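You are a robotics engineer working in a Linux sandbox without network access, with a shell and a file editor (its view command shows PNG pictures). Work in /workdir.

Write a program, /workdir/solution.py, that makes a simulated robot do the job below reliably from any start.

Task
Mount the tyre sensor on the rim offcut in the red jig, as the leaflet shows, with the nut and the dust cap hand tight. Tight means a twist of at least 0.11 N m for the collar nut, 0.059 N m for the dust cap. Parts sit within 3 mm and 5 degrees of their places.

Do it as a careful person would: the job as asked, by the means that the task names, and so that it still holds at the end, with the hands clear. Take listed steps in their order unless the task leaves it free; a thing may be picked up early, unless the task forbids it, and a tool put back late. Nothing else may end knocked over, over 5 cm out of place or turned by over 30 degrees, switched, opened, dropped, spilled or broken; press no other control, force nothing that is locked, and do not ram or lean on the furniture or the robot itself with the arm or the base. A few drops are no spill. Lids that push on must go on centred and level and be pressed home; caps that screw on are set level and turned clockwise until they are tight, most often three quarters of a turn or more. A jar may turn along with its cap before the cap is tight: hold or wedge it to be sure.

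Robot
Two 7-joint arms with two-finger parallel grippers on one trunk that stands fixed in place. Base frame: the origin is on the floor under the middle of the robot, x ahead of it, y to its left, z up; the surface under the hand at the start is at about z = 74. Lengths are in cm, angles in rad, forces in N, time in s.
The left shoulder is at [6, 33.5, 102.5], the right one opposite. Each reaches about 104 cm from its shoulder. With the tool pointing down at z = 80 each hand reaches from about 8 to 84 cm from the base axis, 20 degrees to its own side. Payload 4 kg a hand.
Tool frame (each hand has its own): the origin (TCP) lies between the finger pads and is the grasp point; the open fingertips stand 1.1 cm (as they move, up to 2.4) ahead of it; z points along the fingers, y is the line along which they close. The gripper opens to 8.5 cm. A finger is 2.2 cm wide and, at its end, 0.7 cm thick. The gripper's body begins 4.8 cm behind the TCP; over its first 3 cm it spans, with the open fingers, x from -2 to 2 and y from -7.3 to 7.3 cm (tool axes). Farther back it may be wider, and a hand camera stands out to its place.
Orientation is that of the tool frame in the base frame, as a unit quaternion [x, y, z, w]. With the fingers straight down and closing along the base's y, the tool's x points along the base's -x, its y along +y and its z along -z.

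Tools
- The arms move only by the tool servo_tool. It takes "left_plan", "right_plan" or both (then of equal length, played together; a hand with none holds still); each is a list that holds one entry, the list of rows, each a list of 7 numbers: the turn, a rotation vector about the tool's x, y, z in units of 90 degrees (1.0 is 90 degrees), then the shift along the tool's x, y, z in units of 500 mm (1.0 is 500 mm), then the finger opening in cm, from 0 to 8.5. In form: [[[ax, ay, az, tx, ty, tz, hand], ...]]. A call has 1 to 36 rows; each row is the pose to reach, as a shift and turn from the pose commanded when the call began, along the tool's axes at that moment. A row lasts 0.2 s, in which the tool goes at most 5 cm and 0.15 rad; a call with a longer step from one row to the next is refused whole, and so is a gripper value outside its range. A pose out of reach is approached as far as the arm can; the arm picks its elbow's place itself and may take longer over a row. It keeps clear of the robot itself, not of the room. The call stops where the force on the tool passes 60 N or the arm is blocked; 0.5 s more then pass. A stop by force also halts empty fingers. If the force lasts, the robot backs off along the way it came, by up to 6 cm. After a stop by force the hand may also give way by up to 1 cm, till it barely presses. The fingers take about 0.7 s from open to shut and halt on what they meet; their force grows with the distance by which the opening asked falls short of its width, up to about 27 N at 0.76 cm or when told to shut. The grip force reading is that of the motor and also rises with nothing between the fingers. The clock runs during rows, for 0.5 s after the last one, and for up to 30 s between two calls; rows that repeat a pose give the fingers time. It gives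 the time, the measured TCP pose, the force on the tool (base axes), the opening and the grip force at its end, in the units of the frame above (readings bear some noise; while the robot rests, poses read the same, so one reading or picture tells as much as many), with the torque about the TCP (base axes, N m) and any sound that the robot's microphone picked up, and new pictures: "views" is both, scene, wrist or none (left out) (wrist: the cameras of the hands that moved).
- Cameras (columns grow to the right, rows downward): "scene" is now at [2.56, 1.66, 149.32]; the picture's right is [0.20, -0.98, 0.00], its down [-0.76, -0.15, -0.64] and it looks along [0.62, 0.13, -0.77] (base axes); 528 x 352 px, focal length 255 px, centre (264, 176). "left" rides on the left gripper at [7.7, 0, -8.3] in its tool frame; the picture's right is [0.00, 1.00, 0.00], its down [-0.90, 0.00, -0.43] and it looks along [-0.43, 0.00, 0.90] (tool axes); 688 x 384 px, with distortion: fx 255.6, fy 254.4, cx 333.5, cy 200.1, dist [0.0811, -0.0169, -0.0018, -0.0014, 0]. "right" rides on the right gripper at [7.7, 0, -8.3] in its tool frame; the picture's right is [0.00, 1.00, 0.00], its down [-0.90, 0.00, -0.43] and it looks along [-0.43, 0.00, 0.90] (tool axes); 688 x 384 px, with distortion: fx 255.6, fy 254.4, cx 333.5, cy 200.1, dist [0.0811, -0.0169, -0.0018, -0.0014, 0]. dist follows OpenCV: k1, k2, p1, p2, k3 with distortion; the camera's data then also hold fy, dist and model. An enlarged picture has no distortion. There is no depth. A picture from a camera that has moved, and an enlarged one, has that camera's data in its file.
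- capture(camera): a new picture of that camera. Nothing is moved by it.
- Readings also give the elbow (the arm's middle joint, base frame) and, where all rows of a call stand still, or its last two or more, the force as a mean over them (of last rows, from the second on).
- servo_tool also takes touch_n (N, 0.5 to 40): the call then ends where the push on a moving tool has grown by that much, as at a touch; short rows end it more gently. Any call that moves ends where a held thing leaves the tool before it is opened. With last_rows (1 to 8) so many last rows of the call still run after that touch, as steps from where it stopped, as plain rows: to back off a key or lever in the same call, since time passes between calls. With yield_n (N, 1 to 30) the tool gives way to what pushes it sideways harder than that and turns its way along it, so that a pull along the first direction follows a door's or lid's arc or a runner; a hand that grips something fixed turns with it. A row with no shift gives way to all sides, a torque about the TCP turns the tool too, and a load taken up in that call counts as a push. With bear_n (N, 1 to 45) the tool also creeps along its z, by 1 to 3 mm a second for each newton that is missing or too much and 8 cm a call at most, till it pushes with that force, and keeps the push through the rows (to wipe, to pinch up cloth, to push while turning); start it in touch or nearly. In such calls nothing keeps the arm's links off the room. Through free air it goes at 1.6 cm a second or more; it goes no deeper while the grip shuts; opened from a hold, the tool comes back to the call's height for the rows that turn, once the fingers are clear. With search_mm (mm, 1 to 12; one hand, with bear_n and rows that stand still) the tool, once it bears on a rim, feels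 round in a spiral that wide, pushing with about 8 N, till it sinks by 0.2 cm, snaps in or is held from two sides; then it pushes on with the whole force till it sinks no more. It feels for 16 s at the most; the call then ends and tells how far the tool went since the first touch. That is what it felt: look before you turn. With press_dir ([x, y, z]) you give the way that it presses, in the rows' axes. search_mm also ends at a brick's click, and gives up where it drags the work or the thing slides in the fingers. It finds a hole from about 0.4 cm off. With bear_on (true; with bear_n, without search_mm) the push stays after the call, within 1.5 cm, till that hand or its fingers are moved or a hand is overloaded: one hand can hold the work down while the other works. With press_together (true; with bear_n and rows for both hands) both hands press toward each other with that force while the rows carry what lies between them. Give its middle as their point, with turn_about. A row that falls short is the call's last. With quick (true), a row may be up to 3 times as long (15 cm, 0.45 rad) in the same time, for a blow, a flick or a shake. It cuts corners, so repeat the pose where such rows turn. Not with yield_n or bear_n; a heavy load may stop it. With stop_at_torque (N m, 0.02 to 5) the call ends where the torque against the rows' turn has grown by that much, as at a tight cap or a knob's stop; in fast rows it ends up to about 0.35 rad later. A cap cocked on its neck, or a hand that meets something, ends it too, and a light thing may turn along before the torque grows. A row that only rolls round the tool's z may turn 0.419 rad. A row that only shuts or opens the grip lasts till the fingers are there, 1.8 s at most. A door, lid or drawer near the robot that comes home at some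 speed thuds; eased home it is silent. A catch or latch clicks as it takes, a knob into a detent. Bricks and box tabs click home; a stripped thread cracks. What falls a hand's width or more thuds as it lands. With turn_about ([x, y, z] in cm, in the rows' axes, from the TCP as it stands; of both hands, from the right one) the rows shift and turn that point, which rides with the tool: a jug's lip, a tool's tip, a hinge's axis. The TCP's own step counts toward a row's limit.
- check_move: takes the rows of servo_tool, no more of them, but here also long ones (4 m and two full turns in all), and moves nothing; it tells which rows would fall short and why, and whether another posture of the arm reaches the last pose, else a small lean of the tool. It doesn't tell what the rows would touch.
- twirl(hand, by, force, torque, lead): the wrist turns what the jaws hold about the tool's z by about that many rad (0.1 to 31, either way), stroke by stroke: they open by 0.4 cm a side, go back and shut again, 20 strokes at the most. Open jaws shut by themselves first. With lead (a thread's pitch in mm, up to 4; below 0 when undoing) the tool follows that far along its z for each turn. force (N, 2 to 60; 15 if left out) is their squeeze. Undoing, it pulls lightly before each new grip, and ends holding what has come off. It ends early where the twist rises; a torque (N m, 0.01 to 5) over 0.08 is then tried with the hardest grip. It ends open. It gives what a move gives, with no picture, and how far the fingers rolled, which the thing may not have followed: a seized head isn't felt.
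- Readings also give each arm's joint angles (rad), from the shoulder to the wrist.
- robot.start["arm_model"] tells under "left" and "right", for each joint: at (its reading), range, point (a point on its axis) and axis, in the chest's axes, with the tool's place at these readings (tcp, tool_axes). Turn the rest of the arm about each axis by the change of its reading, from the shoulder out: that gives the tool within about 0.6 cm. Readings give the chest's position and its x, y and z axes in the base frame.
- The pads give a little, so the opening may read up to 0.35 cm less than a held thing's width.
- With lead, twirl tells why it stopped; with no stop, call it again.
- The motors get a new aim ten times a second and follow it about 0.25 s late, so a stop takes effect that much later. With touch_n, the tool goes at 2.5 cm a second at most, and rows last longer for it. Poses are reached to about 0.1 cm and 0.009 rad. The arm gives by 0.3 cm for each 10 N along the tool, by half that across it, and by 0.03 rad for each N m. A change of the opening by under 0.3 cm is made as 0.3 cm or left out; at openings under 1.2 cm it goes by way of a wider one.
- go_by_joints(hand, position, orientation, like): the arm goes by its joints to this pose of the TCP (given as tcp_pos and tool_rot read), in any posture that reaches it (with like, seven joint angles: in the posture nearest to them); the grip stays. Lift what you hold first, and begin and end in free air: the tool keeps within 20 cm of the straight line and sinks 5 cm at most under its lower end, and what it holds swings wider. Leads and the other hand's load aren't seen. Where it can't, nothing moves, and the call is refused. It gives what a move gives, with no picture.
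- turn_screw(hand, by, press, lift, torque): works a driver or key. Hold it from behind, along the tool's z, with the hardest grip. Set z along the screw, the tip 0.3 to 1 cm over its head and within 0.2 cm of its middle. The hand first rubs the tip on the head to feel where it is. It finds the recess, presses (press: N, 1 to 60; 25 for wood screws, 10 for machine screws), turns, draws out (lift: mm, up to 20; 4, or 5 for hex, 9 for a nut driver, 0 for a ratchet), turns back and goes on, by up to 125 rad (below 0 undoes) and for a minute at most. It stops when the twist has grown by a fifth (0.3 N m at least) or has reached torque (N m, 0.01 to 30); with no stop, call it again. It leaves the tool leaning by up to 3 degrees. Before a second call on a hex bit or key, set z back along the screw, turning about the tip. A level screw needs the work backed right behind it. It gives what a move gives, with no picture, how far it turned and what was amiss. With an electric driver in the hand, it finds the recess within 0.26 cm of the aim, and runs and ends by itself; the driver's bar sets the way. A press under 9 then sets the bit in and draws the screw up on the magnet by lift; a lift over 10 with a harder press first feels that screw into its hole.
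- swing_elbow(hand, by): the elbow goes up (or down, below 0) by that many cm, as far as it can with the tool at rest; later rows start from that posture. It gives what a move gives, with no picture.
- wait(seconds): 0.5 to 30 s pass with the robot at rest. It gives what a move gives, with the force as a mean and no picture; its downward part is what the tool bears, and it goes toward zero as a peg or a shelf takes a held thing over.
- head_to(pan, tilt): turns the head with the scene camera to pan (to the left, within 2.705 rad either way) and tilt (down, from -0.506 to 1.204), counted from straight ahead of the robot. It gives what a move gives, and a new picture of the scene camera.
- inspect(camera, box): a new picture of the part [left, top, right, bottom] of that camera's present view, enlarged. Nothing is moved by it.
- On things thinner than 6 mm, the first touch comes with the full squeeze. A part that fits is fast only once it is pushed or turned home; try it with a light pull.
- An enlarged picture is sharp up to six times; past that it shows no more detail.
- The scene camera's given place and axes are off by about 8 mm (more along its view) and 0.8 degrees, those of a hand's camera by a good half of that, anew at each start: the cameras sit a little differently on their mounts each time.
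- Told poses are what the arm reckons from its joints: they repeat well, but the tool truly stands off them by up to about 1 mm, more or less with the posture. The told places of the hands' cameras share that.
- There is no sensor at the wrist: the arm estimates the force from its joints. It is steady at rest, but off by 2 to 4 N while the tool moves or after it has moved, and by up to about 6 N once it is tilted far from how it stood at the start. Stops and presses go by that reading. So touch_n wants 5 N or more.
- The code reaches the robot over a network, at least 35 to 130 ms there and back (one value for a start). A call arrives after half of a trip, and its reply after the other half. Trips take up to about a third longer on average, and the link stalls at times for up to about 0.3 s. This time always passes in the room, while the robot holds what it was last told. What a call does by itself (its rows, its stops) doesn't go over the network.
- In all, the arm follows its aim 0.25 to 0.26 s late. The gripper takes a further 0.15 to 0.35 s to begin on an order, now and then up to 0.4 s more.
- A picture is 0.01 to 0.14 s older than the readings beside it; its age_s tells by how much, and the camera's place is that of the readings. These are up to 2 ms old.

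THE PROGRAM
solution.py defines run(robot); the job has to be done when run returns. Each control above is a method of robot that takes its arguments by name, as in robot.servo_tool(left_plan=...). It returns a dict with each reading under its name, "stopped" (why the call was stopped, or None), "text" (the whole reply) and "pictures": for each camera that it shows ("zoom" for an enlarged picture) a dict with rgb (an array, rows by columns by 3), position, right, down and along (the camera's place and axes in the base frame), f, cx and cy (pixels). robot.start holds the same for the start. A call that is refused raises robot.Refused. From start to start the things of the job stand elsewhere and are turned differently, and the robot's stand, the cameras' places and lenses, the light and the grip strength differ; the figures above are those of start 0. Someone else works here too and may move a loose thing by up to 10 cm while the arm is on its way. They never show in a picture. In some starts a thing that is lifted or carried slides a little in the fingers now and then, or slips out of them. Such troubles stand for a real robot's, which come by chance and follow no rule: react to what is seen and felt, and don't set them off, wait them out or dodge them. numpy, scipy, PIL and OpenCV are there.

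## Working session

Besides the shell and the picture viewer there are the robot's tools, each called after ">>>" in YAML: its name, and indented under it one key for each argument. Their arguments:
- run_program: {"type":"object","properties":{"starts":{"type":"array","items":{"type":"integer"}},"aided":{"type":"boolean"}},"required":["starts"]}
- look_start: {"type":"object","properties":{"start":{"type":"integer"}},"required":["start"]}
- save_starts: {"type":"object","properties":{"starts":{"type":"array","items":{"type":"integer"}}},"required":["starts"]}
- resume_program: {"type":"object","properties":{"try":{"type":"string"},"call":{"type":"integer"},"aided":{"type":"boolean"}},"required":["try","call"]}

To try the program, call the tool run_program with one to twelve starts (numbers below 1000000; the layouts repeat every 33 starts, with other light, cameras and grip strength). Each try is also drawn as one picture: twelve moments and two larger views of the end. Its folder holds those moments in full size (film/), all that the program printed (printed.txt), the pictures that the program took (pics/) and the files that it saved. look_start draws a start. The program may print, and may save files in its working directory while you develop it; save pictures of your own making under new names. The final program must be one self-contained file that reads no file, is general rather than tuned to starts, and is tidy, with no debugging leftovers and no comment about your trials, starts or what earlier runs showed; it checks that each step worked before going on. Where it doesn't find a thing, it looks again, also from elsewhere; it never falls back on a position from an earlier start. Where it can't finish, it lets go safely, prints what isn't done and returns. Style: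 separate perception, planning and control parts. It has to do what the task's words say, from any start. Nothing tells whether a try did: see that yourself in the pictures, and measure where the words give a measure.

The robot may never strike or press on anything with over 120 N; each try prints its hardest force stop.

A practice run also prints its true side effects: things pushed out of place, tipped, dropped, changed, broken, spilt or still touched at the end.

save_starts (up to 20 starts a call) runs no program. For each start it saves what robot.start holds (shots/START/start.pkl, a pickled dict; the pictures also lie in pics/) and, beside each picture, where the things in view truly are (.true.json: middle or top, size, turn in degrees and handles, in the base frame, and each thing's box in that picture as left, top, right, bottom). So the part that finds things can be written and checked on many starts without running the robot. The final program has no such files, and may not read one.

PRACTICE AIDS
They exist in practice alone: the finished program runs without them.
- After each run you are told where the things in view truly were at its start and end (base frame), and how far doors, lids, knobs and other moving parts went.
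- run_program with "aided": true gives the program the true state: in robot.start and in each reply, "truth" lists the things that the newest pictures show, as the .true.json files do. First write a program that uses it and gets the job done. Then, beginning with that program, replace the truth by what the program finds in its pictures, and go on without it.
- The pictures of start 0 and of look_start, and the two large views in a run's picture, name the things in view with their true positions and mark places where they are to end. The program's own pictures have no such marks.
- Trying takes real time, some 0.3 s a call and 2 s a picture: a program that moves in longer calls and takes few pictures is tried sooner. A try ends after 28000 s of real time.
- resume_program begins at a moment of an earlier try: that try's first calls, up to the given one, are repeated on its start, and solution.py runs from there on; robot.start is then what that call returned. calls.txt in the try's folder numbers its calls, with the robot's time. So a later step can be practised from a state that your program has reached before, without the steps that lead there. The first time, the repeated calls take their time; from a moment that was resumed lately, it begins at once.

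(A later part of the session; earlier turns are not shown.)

```bash
cd /workdir && cat src/40_planning.py src/50_control.py
```

```text
# ======================================================================================
# Planning: where the arm reaches, how to take a part and how to set it down.
# ======================================================================================

TOOL_DOWN = turn(Y, np.pi)
TABLE, BOARD_THICKNESS = 74.0, 1.07
FALLEN = 0.4  # a part that leans more than this is stood up on the board first


class Trouble(Exception):
    """A step did not go as planned."""


def tool_at(coordinates):
    """The tool pose for x, y, z, a lean about the base's x and y, and a yaw about the tool's own axis."""
    return nudge([*coordinates[:5], 0.0]) @ turn(Z, coordinates[5]) @ TOOL_DOWN


def tool_axes(yaw, pitch=0.0):
    """Fingers down with a level closing line; a pitch leans the fingertips toward the camera's side."""
    return turn(Z, yaw) @ TOOL_DOWN @ turn(Y, pitch)


class Reach:
    """What the left arm can get to."""

    def __init__(self, start, side):
        model = start["arm_model"][side]
        chest = pose(start["chest position"], np.transpose(start["chest axes"]))
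        base, shoulder, elbow, wrist = apply(chest, model["point"])[[0, 1, 3, 5]]
        self.shoulder = np.array([base[0], base[1] + np.linalg.norm((shoulder - base)[:2]), shoulder[2]])
        self.upper, self.fore = np.linalg.norm(elbow - shoulder), np.linalg.norm(wrist - elbow)
        self.hand = np.linalg.norm(apply(chest, model["tcp"]) - wrist)
        self.span = self.upper + self.fore - 0.4
        self.bend = model["range"][5][1]

    def bearing(self, point):
        return float(np.arctan2(*(point - self.shoulder)[1::-1]))

    def easy_yaw(self, point):
        """The tool's yaw at this point with the wrist's roll about midway; the elbow stands out to the left."""
        return self.bearing(point) + np.pi - 0.2

    def wrist(self, tool):
        """The wrist as seen from the shoulder."""
        return tool[:3, 3] - self.hand * tool[:3, 2] - self.shoulder

    def coordinates(self, tool, roll=0.0):
        """The inverse of tool_at, with the yaw that lies nearest to this roll of the wrist."""
        tilt = swing(-Z, tool[:3, 2])
        yaw = heading(turn(-tilt, 1.0) @ tool @ TOOL_DOWN)
        middle = self.easy_yaw(tool[:3, 3]) + roll
        return np.r_[tool[:3, 3], tilt[:2], middle + wrap(yaw - middle)]

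    def drawn_in(self, tool, spare=0.0):
        """The pose itself, or the one at its height that is just within reach."""
        x, y, z = self.wrist(tool)
        share = min(np.sqrt(max((self.span - spare) ** 2 - z**2, 0.0)) / np.hypot(x, y), 1.0) - 1
        return shift(share * x, share * y) @ tool

    def strain(self, tool):
        """0 for an easy pose, more as the arm nears a limit, and infinite beyond one."""
        wrist = self.wrist(tool)
        length = np.linalg.norm(wrist)
        if length > self.span:
            return np.inf
        fold = np.arccos((length**2 + self.fore**2 - self.upper**2) / (2 * length * self.fore))
        forearm = apply(turn(unit(np.cross(Z, wrist)), fold), wrist / length)
        bend = np.arccos(np.clip(forearm @ tool[:3, 2], -1, 1))
        roll = abs(self.coordinates(tool)[5] - self.easy_yaw(tool[:3, 3]))
        spares = np.array([(self.span - length) / 0.5, (length - 30) / 8,
                           (self.bend - 0.08 - bend) / 0.08, (2.7 - roll) / 0.25])
        if spares.min() < 0:
            return np.inf
        return 5 * np.sum(np.maximum(1 - spares, 0)) + 0.1 * max(3 - spares[0], 0) + max(0.3 - bend, 0) + 0.05 * roll**2


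class Scene:
    """What is known of the workplace."""

    TRAVEL = 14.5

    def __init__(self, level):
        self.level = level
        self.board = None
        self.clutter = np.zeros((0, 3))
        self.jig = None
        self.loose, self.seated = {}, {}

    def add_board(self, points):
        points = points[:, :2] if self.board is None else np.vstack([self.board.points, points[:, :2]])
        self.board = ConvexHull(points)

    def beyond_board(self, points):
        return (points[:, :2] @ self.board.equations[:, :2].T + self.board.equations[:, 2]).max(axis=1)

    def in_work_area(self, points):
        """On the board, or on the table beside it or in front of it; the leaflet stands behind it."""
        return (self.beyond_board(points) < 15) & (points[:, 0] < self.board.max_bound[0])

    def bodies(self, but=()):
        """The (shape, pose) pairs of all that has been found."""
        places = {**self.loose, **{part: self.jig @ inner for part, inner in self.seated.items()}, JIG: self.jig}
        return [(part.shape, place) for part, place in places.items() if part not in but and place is not None]

    def seat(self, part):
        """Where the part belongs. All follow the stem as the sensor stands, the rim as far as its pins let it."""
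        if part is SENSOR:
            return self.jig @ shift(z=part.seat)
        x, y, _ = 0.7 * self.seated[GROMMET][:3, 3] if part is RIM else apply(self.seated[SENSOR], (0, 0, STEM_TIP))
        return self.jig @ shift(x, y, part.seat)

    def in_place(self, part, place):
        """Whether a part that stands like this is at its place on the jig, screwed down or not."""
        inner = inverse(self.jig) @ place
        lowest = THREADS[part].home if part in THREADS else part.seat
        off = inner[:3, 3] - (0, 0, np.clip(inner[2, 3], lowest, part.seat))
        square = part.small or abs(wrap(heading(inner), 2 * np.pi / part.turns)) < 0.07
        return np.linalg.norm(off) < 0.28 and lean(inner) < 0.08 and square

    def floors(self, point):
        """The heights at which a part may have come to rest near this point."""
        on_jig = np.linalg.norm((point - self.jig[:3, 3])[:2]) < 13
        return [self.level + height for height in ((0.0, 2.5, 5.5) if on_jig else (0.0,))]

    def room(self, tool, opening, but=()):
        """The gap between the hand and the nearest of the board, the table, the leaflet and the things found."""
        hand = hand_shape(round(opening, 2))
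        local = np.vstack([hand.corners, hand.points, CAMERA_BODY.corners])
        corners = apply(tool, local)
        heights = corners[:, 2] - self.level
        heights += BOARD_THICKNESS * (self.beyond_board(corners) > 0.5)
        bulk = local[:, 2] < -3.0
        gaps = [(heights - 0.7 * bulk).min(), (self.board.max_bound[0] + 0.6 + 0.4 * heights - corners[:, 0]).min()]
        for shape, place in self.bodies(but):
            if distance(tool, place) < 22:
                points = apply(inverse(tool) @ place, shape.contour(np.zeros(3)))
                gaps += [hand.gap(points), CAMERA_BODY.gap(points), shape.gap(apply(inverse(place), corners))]
        return min(gaps)

    def bare_room(self, part):
        """A function that tells how far points on the board are from its edge and from all on it but this part."""
        grid = np.mgrid[0:120:0.5, -60:80:0.5].transpose(1, 2, 0)
        free = self.beyond_board(grid.reshape(-1, 2)).reshape(grid.shape[:2]) < 1.0

        def cells(points):
            index = np.clip(np.rint((points[..., :2] - grid[0, 0]) / 0.5).astype(int), 0, np.subtract(free.shape, 1))
            return index[..., 0], index[..., 1]

        free[cells(np.vstack([self.clutter] + [apply(at, shape.points) for shape, at in self.bodies((part,))]))] = False
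        free[cells(self.jig[:3, 3] + polygon(4.0, 0.0, 12))] = False
        gaps = 0.5 * cv2.distanceTransform(free.astype(np.uint8), cv2.DIST_L2, 5)
        return lambda points: gaps[cells(points)]

    def way_clear(self, way):
        """The gap between the jig and the other things on the board while it is slid by this much."""
        points = np.vstack([self.clutter] + [apply(place, part.shape.points) for part, place in self.loose.items()])
        points = apply(inverse(self.jig), np.c_[points[:, :2], np.full(len(points), self.level + 1.0)])
        points = points[(np.abs(points[:, :2]) > JIG.shape.corners.max(axis=0)[:2] + 0.4).any(axis=1)]
        return min(JIG.shape.gap(points - share * way @ self.jig[:3, :3]) for share in np.linspace(0.2, 1.0, 5))

    def clutter_room(self, tool, opening, middle):
        """The gap between the fingers and the wooden pegs and holders, apart from one under this point."""
        points = self.clutter[near(middle, 8)(self.clutter) & ~near(middle, 1.1)(self.clutter)]
        points = np.vstack([points, points + (0, 0, 0.7), [middle + 50]])
        return hand_shape(round(opening, 2)).gap(apply(inverse(tool), points))


def grasp_on(grip, spin, pitch):
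    """The tool's pose in the frame of the thing that it holds."""
    axes = turn(X, grip.roll) @ tool_axes(grip.spin + spin, pitch)
    return shift(*grip.point) @ axes @ shift(z=grip.depth - tip_lead(grip.width))


def spins(count):
    count = count or 24
    return np.arange(count) * 2 * np.pi / count


def crowding(gap):
    """The cost of so small a gap. A fingertip may just touch, if there is no other way."""
    return 1.5 * max(0.8 - gap, 0) + 20 * max(0.05 - gap, 0)


def cheapest(options):
    """The (cost, ...) tuple with the least cost, or None if none is possible."""
    return min((option for option in options if np.isfinite(option[0])), key=lambda option: option[0], default=None)


class Planner:
    AHEAD = (58.0, 7.0)  # the first look is from over here, as far out as the hand gets with ease at that height
    PITCHES = np.arange(-31, 32) / 10
    STEEPEST, FLATTEST = -0.5, -0.25  # the fingers point down by at least this much, and to tip a part upright

    def __init__(self, reach, scene):
        self.reach, self.scene = reach, scene
        self.tried = []  # the tool's poses at the grasps so far, so that one that failed is not chosen again

    def overhead(self, mount, point, height, aside=0.0):
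        """A tool pose with the camera looking straight down from this height over the board."""
        axes = tool_axes(self.reach.bearing(point) + np.pi, np.arccos(mount[2, 2]))
        camera = np.r_[point[:2], self.scene.level + height] + aside * axes[:3, 1]
        return shift(*(camera - apply(axes, mount[:3, 3]))) @ axes

    def stations(self, mount):
        """Poses from which to look over the whole board, each seeing what the fingers hide in another."""
        yield self.square_on(mount, self.AHEAD, 37)
        for offset in ((-12, -15), (-12, 15), (-2, -12), (-2, 12), (-24, 0)):
            board = self.scene.board
            middle = self.AHEAD if board is None else (board.min_bound + board.max_bound) / 2
            yield self.square_on(mount, np.add(middle, offset), 33)

    def square_on(self, mount, spot, height):
        axes = tool_axes(np.pi, np.arccos(mount[2, 2]))
        return shift(*(np.r_[spot, self.scene.level + height] - apply(axes, mount[:3, 3]))) @ axes

    def around(self, point, roll, pitch, back=13.5):
        """A tool pose that shows this point just ahead of the fingers, with the wrist rolled from its middle."""
        return shift(*point) @ tool_axes(self.reach.easy_yaw(point) + roll, pitch) @ shift(-1.0, 0, -back)

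    def cost_at(self, tool, grip, rise, but):
        """How hard it is to come down to this pose from so high above, and to work the fingers there."""
        cost = self.reach.strain(tool) + self.reach.strain(raised(tool, rise))
        gap = np.inf
        for height, opening in ((0.0, grip.width), *((height, grip.opening) for height in (0.0, 2.0, 4.0))):
            if not np.isfinite(cost) or (gap := min(gap, self.scene.room(raised(tool, height), opening, but))) < -0.2:
                return np.inf
        return cost + crowding(gap)

    def placing(self, part, grip, held):
        """The best (cost, the part's pose) for setting it on the jig when it is held like this, or None."""
        targets = [self.scene.seat(part) @ turn(Z, spin) for spin in spins(0 if part.small else part.turns)]
        if held[2, 2] > -0.8:
            return None
        rise = part.entry + 1.0 - part.seat
        return cheapest((self.cost_at(target @ inverse(held), grip, rise, (part,)), target) for target in targets)

    def parkings(self, part, grip, held):
        """The ways to lay it on the board as near to upright as can be, as (cost, the part's pose)."""
        spots = np.mgrid[40:80:1.5, -20:50:1.5, :1].reshape(3, -1).T + (0, 0, self.scene.level)
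        unease = np.abs(np.linalg.norm((spots - self.reach.shoulder)[:, :2], axis=1) - 52)
        spots = spots[np.argsort(unease + 0.3 * np.linalg.norm(spots - self.scene.jig[:3, 3], axis=1))]
        outline = np.vstack([part.shape.points[::6], apply(inverse(held), hand_shape(grip.opening).points[::12])])
        level_grip = turn(Z, -np.arctan2(held[1, 1], held[1, 0]) if part.small else 0.0)
        bare = self.scene.bare_room(part)
        standing, *lying = [(tilt, 0.0, self.STEEPEST) for tilt in part.flat_tilts]
        tipping = [(tilt, drop, self.FLATTEST) for drop in (0.0, 1.5, 3.0) for tilt in part.topples]
        for tilt, drop, limit in (standing, *tipping, *lying):
            options = []
            for yaw, spin in itertools.product(spins(12), spins(1 if part is RIM or lean(tilt) == 0 else 2)):
                rest = upright((0, 0, drop), yaw) @ part.resting(tilt) @ turn(Z, spin) @ level_grip
                if (rest @ inverse(held))[2, 2] < limit:
                    for spot in spots[bare(spots[:, None] + apply(rest, outline)).min(axis=1) > 2.0][:1]:
                        cost = self.cost_at(shift(*spot) @ rest @ inverse(held), grip, 3.0, (part,))
                        options.append((cost + 4 * lean(tilt) + drop, shift(*spot) @ rest))
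            if cheapest(options):
                return [option for option in options if np.isfinite(option[0])]
        return []

    def parking(self, part, grip, held):
        return cheapest(self.parkings(part, grip, held))

    def laying(self, part, grip, held):
        """The part's pose for laying it on the board. If it has to lie on its side, then so that it can be stood up."""

        def askew(place):
            firsts = (itertools.islice(self.grasps(part, place, other), 1) for other in part.grips)
            return min((np.pi - lean(grasp) for first in firsts for _, grasp in first), default=np.pi)

        best = cheapest((cost + (10 * askew(place) if lean(place) > 1.4 else 0), place)
                        for cost, place in self.parkings(part, grip, held))
        if best is None:
            raise Trouble(f"there is nowhere to put the {part.name} down")
        return best[1]

    def grasps(self, part, place, grip):
        """The ways to get the fingers round a part that lies at this place, as (cost, grasp), handy ones first."""
        middle, points = apply(place, part.middle), part.shape.contour(np.zeros(3))
        if part.small and np.sin(lean(place)) > 0.1:
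            angles = np.arctan2(place[2, 1], place[2, 0]) + spins(0)  # from the one that closes along a level line
        else:
            angles = spins(part.turns * (1 + (part is RIM)))
        for pitch in sorted(self.PITCHES, key=lambda pitch: abs(pitch - grip.pitch)):
            options = []
            for grasp in (grasp_on(grip, spin, pitch) for spin in angles):
                tool = place @ grasp
                if tool[2, 2] > self.STEEPEST or part.small and abs(tool[2, 1]) > 0.3:
                    continue
                if hand_shape(grip.width).gap(apply(inverse(grasp), points)) < -0.13:
                    continue
                cost = grip.unease + 3 * abs(pitch - grip.pitch) + 3 * abs(tool[2, 1])
                cost += self.cost_at(tool, grip, 3.0, (part,))
                if np.isfinite(cost):
                    cost += crowding(self.scene.clutter_room(tool, grip.opening, middle))
                    options.append((cost + sum(np.abs(tool - other).max() < 0.25 for other in self.tried), grasp))
            yield from sorted(options, key=lambda option: option[0])[:2]

    def taking(self, part, place):
        """The best (grip, grasp) by which the part can be set on the jig, or else be laid down better, or None."""
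        for onward in (self.placing, self.parking) if lean(place) < FALLEN else (self.parking,):
            best = (np.inf,)
            for grip in part.grips:
                for cost, grasp in itertools.islice(self.grasps(part, place, grip), 12 * (grip.unease + 1 < best[0])):
                    step = onward(part, grip, inverse(grasp)) if cost < best[0] else None
                    if step and cost + step[0] < best[0]:
                        best = (cost + step[0], grip, grasp)
            if np.isfinite(best[0]):
                self.tried.append(place @ best[2])
                return best[1:]
        return None

    def shortfall(self, jig, spare):
        """How far the jig has to come for the hand to stand upright over the cap, with this much reach to spare."""
        tool = jig @ shift(z=CAP.seat + 2.0) @ grasp_on(CAP.grips[0], 0.0, 0.0)
        return (self.reach.drawn_in(tool, spare) - tool)[:3, 3]

    def jig_slid(self, way):
        """Where to slide the jig so that it gets this far that way, past what lies on the board and within reach."""
        options = []
        for aside in np.linspace(-0.9, 0.9, 7):
            slide = apply(turn(Z, aside), way) / np.cos(aside)
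            goal = shift(*slide) @ self.scene.jig
            cost = np.linalg.norm(slide) + 3 * crowding(self.scene.way_clear(slide))
            options.append((cost + 2 * np.linalg.norm(self.shortfall(goal, 0.5)), goal))
        return cheapest(options)[1]

    def sliding(self, goal):
        """The best (grip, grasp) by which to slide the jig to this pose."""
        options = []
        for grip in RIM_GRIPS if RIM in self.scene.seated else POST_GRIPS:
            for spin, pitch in itertools.product(spins(2), self.PITCHES[np.abs(self.PITCHES) < 1.0]):
                grasp = grasp_on(grip, spin, pitch)
                cost = self.cost_at(self.scene.jig @ grasp, grip, 2.5, (RIM,) if grip in RIM_GRIPS else ())
                options.append((cost + 2 * abs(pitch) + grip.spin + self.reach.strain(goal @ grasp), grip, grasp))
        if not cheapest(options):
            raise Trouble("the jig is out of reach")
        return cheapest(options)[1:]

# ======================================================================================
# Control: one arm, moved along straight lines.
# ======================================================================================


class Dropped(Trouble):
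    """What the fingers held has left them."""


class Arm:
    """Sends rows to one arm and keeps track of the pose that they are counted from."""

    ROWS, ROW_TURN = 18, 0.14

    def __init__(self, robot, side):
        self.robot, self.side = robot, side
        self.reach = Reach(robot.start, side)
        self._read(robot.start)
        self.aim, self.opening = self.pose, min(self.width, 8.5)

    def _read(self, reply):
        self.pose = tool_pose(reply, self.side)
        self.width = float(reply[self.side + "_width"])
        self.force = np.array(reply[self.side + "_contact_force"], float)
        self.roll = -float(reply[self.side + "_joint angles"][6])
        self.stopped = reply["stopped"]

    def _call(self, control, **arguments):
        try:
            self._read(getattr(self.robot, control)(**arguments))
        except self.robot.Refused as refusal:
            raise Trouble(f"a move was refused: {refusal}") from refusal

    def play(self, poses, **options):
        """Run through the poses in one call; tells whether it got to the end."""
        steps = [six_of(inverse(self.aim) @ p) for p in poses]
        rows = [[*map(float, s[3:] / (np.pi / 2)), *map(float, s[:3] / 50), float(self.opening)] for s in steps]
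        self._call("servo_tool", **{self.side + "_plan": [rows]}, views="none", **options)
        slack = six_of(inverse(poses[-1]) @ self.pose)
        if np.linalg.norm(slack[:3]) > 0.12 or np.linalg.norm(slack[3:]) > 0.012 or self.stopped:  #DBG
            log("      slack", len(poses), slack, self.force, (self.stopped or "")[:70])  #DBG
        if self.stopped or np.linalg.norm(slack[:3]) > 0.6 or np.linalg.norm(slack[3:]) > 0.06:
            self.aim = self.pose
        else:
            self.aim = poses[-1] @ nudge(0.25 * slack * (np.linalg.norm(slack[:3]) < 0.12))
        if "left the tool" in (self.stopped or ""):
            raise Dropped("a part slipped out of the fingers")
        return not self.stopped

    def _line(self, start, end, step):
        change = end - start
        angle = np.hypot(*change[3:5]) + abs(change[5])
        count = int(np.ceil(max(np.linalg.norm(change[:3]) / step, angle / self.ROW_TURN, 1) - 0.05))
        return [start + change * k / count for k in range(1, count + 1)]

    def _follow(self, goals, step, rests, **options):
        """Go by these poses, rolling the way round that the wrist allows; tells whether nothing stopped it."""
        path = [self.reach.coordinates(self.aim, self.roll)]
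        for goal in goals:
            path += self._line(path[-1], self.reach.coordinates(self.reach.drawn_in(goal)), step)
        path = path[1:] + path[-1:] * rests
        for _ in range(len(path) // self.ROWS + 2):
            path[:1] = self._line(self.reach.coordinates(self.aim, self.roll), path[0], step)
            if not self.play([tool_at(point) for point in path[:self.ROWS]], **options):
                return False
            del path[:self.ROWS]
            if not path:
                break
        return True

    def move(self, *goals, step=4.0, settle=False):
        """Go through free air, to the last pose or as near to it as the arm is long."""
        if not self._follow(goals, step, 2 * settle):
            raise Trouble(self.stopped)
        if distance(self.pose, self.reach.drawn_in(goals[-1])) > 2.0:
            raise Trouble("the arm fell short")

    def unfold(self, goal):
        """Go to a pose high over the work by the joints, into the posture with the elbow up that Reach reckons with."""
        roll = self.reach.coordinates(goal)[5] - self.reach.easy_yaw(goal[:3, 3])
        like = [-self.reach.bearing(goal[:3, 3]) - 0.2, 0.4, -0.2, 1.4, 0.1, 1.4, -roll]
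        self._call("go_by_joints", hand=self.side, position=goal[:3, 3].tolist(), like=like,
                   orientation=Rotation.from_matrix(goal[:3, :3]).as_quat().tolist())
        self.aim = self.pose

    def feel(self, goal, force=7.0, step=0.3):
        """Go slowly till the goal or a touch; tells whether it got to the goal."""
        return self._follow([goal], step, 1, touch_n=force)

    def grip(self, opening):
        self.opening = float(np.clip(opening, 0.0, 8.5))
        self.play([self.aim] * 5)

    def twirl(self, angle, thread):
        """Screw on what stands between the fingers; tells whether the twist rose to the thread's torque."""
        self._call("twirl", hand=self.side, by=angle, lead=thread.lead, torque=thread.torque)
        self.aim, self.opening = self.pose, self.width
        return "torque asked" in (self.stopped or "")
```

```bash
cd /workdir && cat src/60_job.py src/70_run.py
```

```text
# ======================================================================================
# Looking: moves the hand's camera about and keeps the scene up to date.
# ======================================================================================

TILES = [(u, v, u + 268, v + 150) for v in (0, 126) for u in (0, 210, 420)]
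SEARCH = [(0, 0), (1, 0), (-1, 0), (0, 1), (0, -1), (0.8, 0.8), (-0.8, -0.8), (0.8, -0.8), (-0.8, 0.8)]


class Scout:
    def __init__(self, arm, eye, planner):
        self.arm, self.eye, self.planner, self.scene = arm, eye, planner, planner.scene

    def travel(self, goal):
        """Up to a height that clears everything, across, and down to the goal."""
        height = self.scene.level + self.scene.TRAVEL
        way = [raised(p, height - p[2, 3]) for p in (self.arm.aim, goal) if p[2, 3] < height - 0.2]
        self.arm.move(*way, goal, settle=True)

    def overviews(self):
        """Views of the whole board, from one station after another."""
        for station in self.planner.stations(self.eye.mount):
            self.travel(station)
            view = self.eye.whole()
            if self.eye.balance(view):
                self.scene.add_board(blue_ground(view, self.scene.level))
                yield view

    def get_bearings(self):
        """Find the jig, learn the camera's mount and the board's height from it, and note where the parts lie."""
        scene = self.scene
        for whole in self.overviews():
            found = sightings(whole, JIG, scene.level, scene.in_work_area)
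            if found and found[0][0] > SEEN:
                tiles = [self.eye.zoom(box) for box in TILES]
                if self.calibrate(found[0][1]):
                    break
        else:
            raise Trouble("the jig is nowhere to be seen")
        scene.board = None
        scene.add_board(blue_ground(whole, scene.level))
        clutter = pegs_and_holders(whole, scene.level)
        scene.clutter = clutter[scene.beyond_board(clutter) < -1.0]
        for part in (RIM, SENSOR, GROMMET, NUT, CAP):
            found = self.candidates(part, whole, tiles, part.flat_tilts[:1])
            log("survey", part.name, [(round(s, 2), p[:3, 3]) for s, p in found[:3]])  #DBG
            if found and found[0][0] > SEEN:
                scene.loose[part] = found[0][1]

    def calibrate(self, guess):
        """View the jig from all round to fit the camera's mount; tells whether that worked."""
        middle, views, places = apply(guess, (0, 0, 2.5)), [], []
        self.arm.opening = 5.0
        for roll, pitch in ((0.0, 0.45), (-1.3, 0.2), (-2.4, -0.3), (1.3, 0.0), (2.4, -0.35)):
            self.travel(self.planner.around(middle, roll, pitch))
            view = self.eye.look(np.vstack([apply(guess, JIG.shape.corners), apply(self.arm.pose, (0, 0, 2))]), 1.5)
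            found = sightings(view, JIG, self.scene.level, near(middle, 2.4))
            log("calib view", [round(s, 2) for s, _ in found])  #DBG
            if found and found[0][0] > SEEN:
                views.append(view)
                places.append(found[0][1])
        if len(views) < 4:
            return False
        score, jig = self.eye.calibrate(views, facing_front(views, places))
        log("calibrated", round(score, 2), six_of(inverse(self.eye.told_mount) @ self.eye.mount), six_of(jig))  #DBG
        self.scene.jig, self.scene.level = jig, jig[2, 3]
        return score > SEEN

    # ---- Loose parts ----

    def candidates(self, part, whole, tiles, tilts):
        """What looks like the part in an overview, as (score, pose): the best first, and each spot only once."""
        scene, distinct = self.scene, []
        others = scene.bodies(but=(part,))
        found = [item for view in (tiles if part.small else [whole])
                 for item in sightings(view, part, scene.level, scene.in_work_area, tilts, others)]
        for score, place in best_first(found):
            if score > GLIMPSED and all(part.apart(place, other) > 2.0 for _, other in distinct):
                distinct.append((score, place))
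        return distinct

    def close_look(self, part, middle, radius):
        """The best (score, pose) for a loose part whose middle is within this radius of a point."""
        scene, views = self.scene, []
        floors = scene.floors(middle)
        for aside in (-6.0, 6.0):
            self.travel(self.planner.overhead(self.eye.mount, middle, 25.5, aside))
            views.append(self.eye.look([(*middle[:2], floor) for floor in floors], radius + 0.8 * part.radius))
        return resting_pose(views, part, floors, near(middle, radius), scene.bodies(but=(part,)))

    def spots(self, part):
        """Where to look, and how far around: where the part was last, then wherever the board shows its like."""
        scene = self.scene
        if part in scene.loose:
            yield apply(scene.loose.pop(part), part.middle), 2.4
        for count, whole in enumerate(self.overviews()):
            tiles = [self.eye.zoom(box) for box in TILES] if part.small else []
            for _, guess in self.candidates(part, whole, tiles, part.flat_tilts)[:2]:
                log("candidate", part.name, round(_, 2), six_of(guess))  #DBG
                yield apply(guess, part.middle), 2.4
            if count % 3 == 0:
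                yield scene.jig[:3, 3], 9.0

    def find(self, part):
        """Measure where a loose part lies. A doubtful sighting is accepted only when other spots show no better."""
        best = (0.0, None)
        for count, (middle, radius) in enumerate(self.spots(part)):
            found = self.close_look(part, middle, radius)
            if found[0] > SEEN and radius > 3:
                found = self.close_look(part, apply(found[1], part.middle), 2.4)
            best = best_first([found, best])[0]
            if best[0] > SEEN + max(0.2 - 0.02 * count, 0.1):
                place = self.scene.loose[part] = best[1]
                if best is found and len(self.scene.floors(place[:3, 3])) > 1:
                    self.track_jig([(part.shape, place)])
                return place
        raise Trouble(f"the {part.name} is nowhere to be seen")

    # ---- The jig ----

    def track_jig(self, others=()):
        """Fit the jig, with all that sits on it, to a view from here; tells whether it is still about there."""
        scene, thing = self.scene, assembly(self.scene.seated)
        view = self.eye.look(apply(scene.jig, thing.shape.corners), 0.5)
        score, jig = refine([view], thing, scene.jig, (0.2, 0.2, 0.01, 0, 0, 0.02), others, reaches=(12, 6, 3))
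        log("  jig", round(score, 2), six_of(inverse(scene.jig) @ jig))  #DBG
        there = score > SEEN + 0.15
        if there:
            scene.jig = raised(jig, scene.level - jig[2, 3])
        return there

    def find_jig(self):
        """Look all over the board for the jig, which has been pushed aside but not turned round."""
        scene, thing = self.scene, assembly(self.scene.seated)
        for whole in self.overviews():
            found = sightings(whole, thing, scene.level, scene.in_work_area)
            log("find jig", [(round(s, 2), six_of(p)) for s, p in found[:1]])  #DBG
            if found and found[0][0] > SEEN + 0.1:
                place = turned_like(found[0][1], scene.jig)
                scene.jig = upright((*place[:2, 3], scene.level), heading(place))
                return
        raise Trouble("the jig is nowhere to be seen")

    def view_jig(self):
        """Views of the jig and of the stem from two sides, with the jig's pose fitted to them."""
        scene = self.scene
        for _ in range(3):
            wide, close = [], []
            for roll in (-0.9, 0.9):
                self.travel(self.planner.around(apply(scene.jig, (0, 0, 5.0)), roll, 0.0, 11.5))
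                wide.append(self.eye.look(apply(scene.jig, JIG.shape.corners), 0.3))
                close.append(self.eye.look(apply(scene.jig, [(0, 0, 4.5), (0, 0, 9.7)]), 1.2))
            score, jig = refine_widely(wide, JIG, scene.jig, (0.1, 0.1, 0.01, 0, 0, 0.02), scene.bodies(but=(JIG,)))
            log("  inspect jig", round(score, 2), six_of(inverse(scene.jig) @ jig))  #DBG
            if score > SEEN - 0.15 * (RIM in scene.seated):
                scene.jig = raised(jig, scene.level - jig[2, 3])
                return wide, close
            self.find_jig()
        raise Trouble("the jig can't be made out")

    def inspect_jig(self, part):
        """Measure how this part, the sensor and the rim sit on the jig; tells whether the part shows there."""
        scene, scores = self.scene, {}
        wide, close = self.view_jig()
        for member, inner in reversed(scene.seated.items()):
            if member is part or not member.small:
                spread = (0.1, 0.1, 0.15 if member is part else 0.01, 0.02, 0.02, 0.35 if member is NUT else 0.01)
                scores[member], place = refine_widely(wide if member is RIM else wide + close, member,
                                                      scene.jig @ inner, spread, scene.bodies(but=(member,)))
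                if scores[member] > SEEN:
                    scene.seated[member] = inverse(scene.jig) @ place
                log("  check", member.name, round(scores[member], 2), six_of(inverse(scene.jig) @ place))  #DBG
        return scores[part] > SEEN + 0.1


# ======================================================================================
# Handling: takes, carries, sets down and tightens.
# ======================================================================================


@dataclass
class Load:
    """What the fingers hold."""

    part: Part
    grip: Grip
    held: np.ndarray  # its pose in the tool frame


class Handler:
    def __init__(self, scout):
        self.scout, self.arm, self.eye = scout, scout.arm, scout.eye
        self.planner, self.scene = scout.planner, scout.scene
        self.load = None
        self.missed = None  # where a part last failed to show from close by; if it is found there again, it is there

    def lower(self, tool, force=7.0):
        """Feel down to a pose; gives the height left to go. A stop with nothing in the way is tried again."""
        for _ in range(3):
            before = self.arm.pose[2, 3]
            if self.arm.feel(tool, force) or before - self.arm.pose[2, 3] < 0.1 or self.arm.force[2] > force:
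                break
        log("  lowered", round(self.arm.pose[2, 3] - tool[2, 3], 2), self.arm.force)  #DBG
        return self.arm.pose[2, 3] - tool[2, 3]

    def take_hold(self, tool, grip, name):
        """From just above, bring the open fingers down round a thing and shut them on it."""
        if self.lower(tool) > 0.2:
            raise Trouble(f"the fingers met something on the way to the {name}")
        self.arm.grip(grip.shut)
        log("  gripped", self.arm.width, six_of(inverse(tool) @ self.arm.pose), self.arm.force)  #DBG
        if not -0.3 < self.arm.width - grip.width < 0.5:
            raise Trouble(f"the fingers did not close on the {name}")

    def let_go(self, opening):
        self.load = None
        self.arm.grip(opening)
        back = self.arm.aim @ shift(z=-2.0 * (abs(self.arm.aim[2, 1]) > 0.3))
        self.arm.move(back, raised(back, 3.0), step=1.0)

    def slide_jig(self, goal):
        arm, scene = self.arm, self.scene
        grip, grasp = self.planner.sliding(goal)
        log("slide jig", six_of(inverse(scene.jig) @ goal), grip, arm.reach.coordinates(scene.jig @ grasp))  #DBG
        arm.opening = grip.opening
        self.scout.travel(raised(scene.jig @ grasp, 3.0))
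        if self.scout.track_jig():
            self.take_hold(scene.jig @ grasp, grip, JIG.name)
            arm.feel(goal @ grasp, 25.0, step=0.25)
            scene.jig = upright((*(arm.pose @ inverse(grasp))[:2, 3], scene.level), heading(goal))
            self.let_go(grip.opening)
        if not self.scout.track_jig():
            self.scout.find_jig()

    def pick_up(self, part, grip, grasp):
        arm, place = self.arm, self.scene.loose[part]
        log("taking", part.name, part.grips.index(grip), six_of(place), arm.reach.coordinates(place @ grasp))  #DBG
        arm.opening = grip.opening
        self.scout.travel(raised(place @ grasp, 4.0 if part is SENSOR else 3.0))
        view = self.eye.look(apply(place, part.shape.corners), 0.8)
        score, seen = refine([view], part, place, (0.15, 0.15, 0.01, 0, 0, 0.03), self.scene.bodies(but=(part,)),
                             reaches=(12, 6, 3))
        log("  pre-grasp", round(score, 2), six_of(inverse(place) @ seen))  #DBG
        if score < SEEN:
            if self.missed is None or part.apart(place, self.missed) > 0.3:
                self.missed = place
                raise Trouble(f"the {part.name} is no longer where it was")
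            seen = place
        self.take_hold(seen @ grasp, grip, part.name)
        held = inverse(arm.pose) @ seen
        self.load = Load(part, grip, shift(y=-apply(held, grip.point)[1]) @ held)
        del self.scene.loose[part]
        arm.move(raised(arm.aim, 2.5), step=0.5)

    def sight_load(self):
        """Measure anew how the part lies in the fingers; tells whether it could be made out."""
        load = self.load
        view = self.eye.look(apply(self.arm.pose @ load.held, load.part.shape.corners), 0.7)
        score, held = held_pose(view, load.part, load.grip, load.held)
        if score < SEEN and self.arm.width < load.grip.width / 3:
            raise Dropped(f"the {load.part.name} is not in the fingers")
        if score < SEEN + 0.1:
            sagged = sagged_pose(view, load.part, load.grip, load.held)
            log("    sagged", round(sagged[0], 2), apply(sagged[1], load.grip.point) - apply(load.held, load.grip.point), six_of(sagged[1] @ inverse(load.held))[3:])  #DBG
            score, held = sagged if sagged[0] > SEEN + 0.2 else (score, held)
        if score > SEEN:
            load.held = held
        return score > SEEN

    def check_load(self):
        if not self.sight_load():
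            raise Trouble(f"the {self.load.part.name} lies awry in the fingers")

    def sight_jig(self):
        return self.scout.track_jig([(self.load.part.shape, self.arm.pose @ self.load.held)])

    def bring_over(self, inner):
        """Hold the part just over the jig, to go to this pose in its frame; tells whether the jig is still there."""
        arm, scene, load = self.arm, self.scene, self.load
        part = load.part

        def hover():
            return raised(scene.jig @ inner @ inverse(load.held), part.entry + 0.5 - part.seat)

        height = max(scene.level + scene.TRAVEL, hover()[2, 3] + 1.5)
        lookout = raised(hover(), height - hover()[2, 3])
        if part is RIM:
            lookout = lookout @ shift(y=11.0 * np.sign((arm.reach.shoulder - lookout[:3, 3]) @ lookout[:3, 1]))
        self.scout.travel(lookout)
        self.check_load()
        if not self.sight_jig():
            return False
        if part is RIM:
            self.scout.travel(raised(hover(), height - hover()[2, 3]))
        for _ in range(3):
            before = hover()
            arm.move(raised(before, 1.0), before, step=1.5, settle=True)
            self.check_load()
            if part is not RIM and not self.sight_jig():
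                return False
            if distance(before, hover()) < 0.1:
                break
        arm.move(hover(), settle=True)
        return True

    def work_in(self, goal, reach):
        """Lower the part till it rests, and where it catches try again around there; gives the height left to go."""
        arm = self.arm
        for count, (along, across) in enumerate(SEARCH):
            aim = shift(*reach * (along * np.cross(Z, goal[:3, 1]) + across * goal[:3, 1])) @ goal
            if count:
                arm.move(raised(arm.aim, 0.5), raised(aim, arm.aim[2, 3] + 0.5 - aim[2, 3]), step=0.3, settle=True)
            left = self.lower(raised(aim, -0.5)) - 0.5
            log("  part above its seat by", round(left, 2), (arm.pose - goal)[:2, 3])  #DBG
            if left < 0.25:
                break
        return left

    def set_on_jig(self):
        """Put what the fingers hold into its place; tells whether it could be let go there."""
        scene, load = self.scene, self.load
        part = load.part
        for reach in (0.1, 0.17, 0.1, 0.3):
            plan = self.planner.placing(part, load.grip, load.held)
            if plan is None:
                break
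            log("placing", part.name, round(plan[0], 2), self.arm.reach.coordinates(plan[1] @ inverse(load.held)))  #DBG
            inner = inverse(scene.jig) @ plan[1]
            if not self.bring_over(inner):
                self.scout.find_jig()
                continue
            goal = scene.jig @ inner @ inverse(load.held)
            left = self.work_in(goal, reach)
            if left < 0.25 or part.small and left < part.entry - part.seat - 0.5:
                scene.seated[part] = inner
                self.let_go(load.grip.opening)
                return True
            self.arm.move(raised(self.arm.aim, part.entry + 0.5 - part.seat - left), step=0.5)
        return False

    def put_down(self):
        """Lay what the fingers hold on a bare spot of the board."""
        load = self.load
        target = self.planner.laying(load.part, load.grip, load.held)
        log("parking", load.part.name, six_of(target), self.arm.reach.coordinates(target @ inverse(load.held)))  #DBG
        self.scout.travel(raised(target @ inverse(load.held), 2.5))
        self.sight_load()
        self.arm.move(raised(target @ inverse(load.held), 1.5), step=1.0, settle=True)
        self.lower(raised(target @ inverse(load.held), -0.6))
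        self.scene.loose[load.part] = target
        self.let_go(load.grip.opening)

    def tighten(self, part):
        arm, scene, thread, grip = self.arm, self.scene, THREADS[part], part.grips[0]
        axis = scene.seat(part)[:3, 3]
        height = max(scene.seated[part][2, 3], thread.home)

        def tool(roll=0.0):
            return shift(*axis[:2], scene.level + height) @ grasp_on(grip, arm.reach.easy_yaw(axis) + roll, 0.0)

        arm.opening = grip.opening
        self.scout.travel(raised(tool(), 2.0))
        if self.lower(tool()) > 0.2:
            raise Trouble(f"the fingers met something on the way to the {part.name}")
        for _ in range(6):
            tight = arm.twirl(4 * np.pi, thread)
            log("  twirl", arm.stopped, six_of(inverse(tool()) @ arm.pose)[:3])  #DBG
            height = thread.home if tight else max(height - thread.lead / 5, thread.home)
            arm.move(tool(), settle=True)
            if tight:
                break
        else:
            raise Trouble(f"the {part.name} does not get tight")
        arm.grip(0.0)
        widths = [arm.width]
        for roll in np.arange(0.2, thread.snug + 0.1, 0.2):
            arm.move(tool(-roll))
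            widths.append(arm.width)
            if arm.width > min(widths) + 0.1:
                break
        log("  snug", widths)  #DBG
        scene.seated[part][2, 3] = thread.home
        self.let_go(grip.opening)


# ======================================================================================
# The job.
# ======================================================================================


class Job:
    TRIES = 12

    def __init__(self, robot):
        self.robot = robot
        self.arm = Arm(robot, "left")
        self.eye = Eye(robot, self.arm)
        self.scene = Scene(TABLE + BOARD_THICKNESS)
        self.planner = Planner(self.arm.reach, self.scene)
        self.scout = Scout(self.arm, self.eye, self.planner)
        self.handler = Handler(self.scout)
        self.drawn = np.zeros(3)  # how far the jig has been slid to get it within reach

    def make_room(self):
        """The left arm does the work, so the right one goes aside."""
        right = Arm(self.robot, "right")
        start = right.aim
        right.play([shift(-1.6 * k, -3.4 * k, 0.4 * k) @ start @ turn(Z, 0.1 * k) for k in range(1, 6)])
        return True

    def survey(self):
        with contextlib.suppress(Trouble):
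            self.arm.unfold(next(self.planner.stations(self.eye.mount)))
        self.scout.get_bearings()
        return True

    def slide_jig(self, goal):
        before = self.scene.jig
        self.handler.slide_jig(goal)
        if distance(self.scene.jig, goal) < distance(before, goal):
            self.drawn += (self.scene.jig - before)[:3, 3]

    def fetch(self, part, place):
        """Take a loose part to its place on the jig; tells whether it got there or was only made easier to take."""
        scene, handler = self.scene, self.handler
        plan = self.planner.taking(part, place)
        if plan is None:
            away = (scene.jig - place)[:3, 3] * (1, 1, 0)
            if np.linalg.norm(away) > 13 or apply(place, part.middle)[2] > scene.level + JIG_DECK + 0.3:
                raise Trouble(f"there is no way to take the {part.name}")
            self.slide_jig(self.planner.jig_slid(3.0 * unit(away)))
            return False
        handler.pick_up(part, *plan)
        if lean(place) < FALLEN and handler.set_on_jig():
            return True
        handler.put_down()
        return False

    def mount(self, part):
        """One try at getting a part into its place and making it fast; tells whether it is."""
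        scene, handler = self.scene, self.handler
        if self.planner.shortfall(scene.jig, 0.25).any():
            self.slide_jig(self.planner.jig_slid(self.planner.shortfall(scene.jig, 0.9)))
            return False
        if part in scene.seated:
            scene.loose[part] = scene.jig @ scene.seated.pop(part)
        place = self.scout.find(part)
        if scene.in_place(part, place):
            scene.seated[part] = inverse(scene.jig) @ scene.loose.pop(part)
        elif not self.fetch(part, place):
            return False
        if part in THREADS:
            handler.tighten(part)
        if not (self.scout.inspect_jig(part) and scene.in_place(part, scene.jig @ scene.seated[part])):
            raise Trouble(f"the {part.name} does not sit in its place")
        if part in THREADS and scene.seated[part][2, 3] > THREADS[part].home + 0.25:
            raise Trouble(f"the {part.name} is not screwed home")
        return True

    def put_jig_back(self):
        if np.linalg.norm(self.drawn) > 4.0:
            self.slide_jig(shift(*-self.drawn) @ self.scene.jig)
        return np.linalg.norm(self.drawn) <= 4.0

    def free_hand(self, trouble):
        """After a step went wrong: lay down what is still held, open the fingers and lift them clear."""
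        arm, handler = self.arm, self.handler
        if handler.load and not isinstance(trouble, Dropped):
                handler.put_down()
        if handler.load:
            self.scene.loose[handler.load.part] = arm.pose @ handler.load.held
        with contextlib.suppress(Trouble):
            handler.let_go(arm.width + 1.0)

    def persist(self, step):
        """Do a step till it tells that it is done; gives what stood in its way if it never does."""
        trouble = "it took too many tries"
        for _ in range(self.TRIES):
            try:
                if step():
                    return None
            except Exception as mishap:  # whatever went wrong, the hand is freed before the next try
                log("TROUBLE", repr(mishap), self.arm.width, self.arm.pose[:3, 3])  #DBG
                trouble = str(mishap)
                self.free_hand(mishap)
        return trouble

    def do(self):
        steps = {"move the right arm aside": self.make_room, "find the jig": self.survey}
        for part in ORDER:
            steps[f"{'tighten' if part in THREADS else 'fit'} the {part.name}"] = functools.partial(self.mount, part)
        steps["put the jig back"] = self.put_jig_back
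        steps = self.remaining(steps)  #DBG
        for done, step in enumerate(steps.values()):
            trouble = self.persist(step)
            log("STEP", list(steps)[done], trouble)  #DBG
            if trouble:
                print(f"Stopped, as {trouble}. Not done: {', '.join(list(steps)[done:])}.")
                break
        with contextlib.suppress(Trouble):
            self.scout.travel(raised(self.arm.aim, 8.0))


def run(robot):
    Job(robot).do()
```

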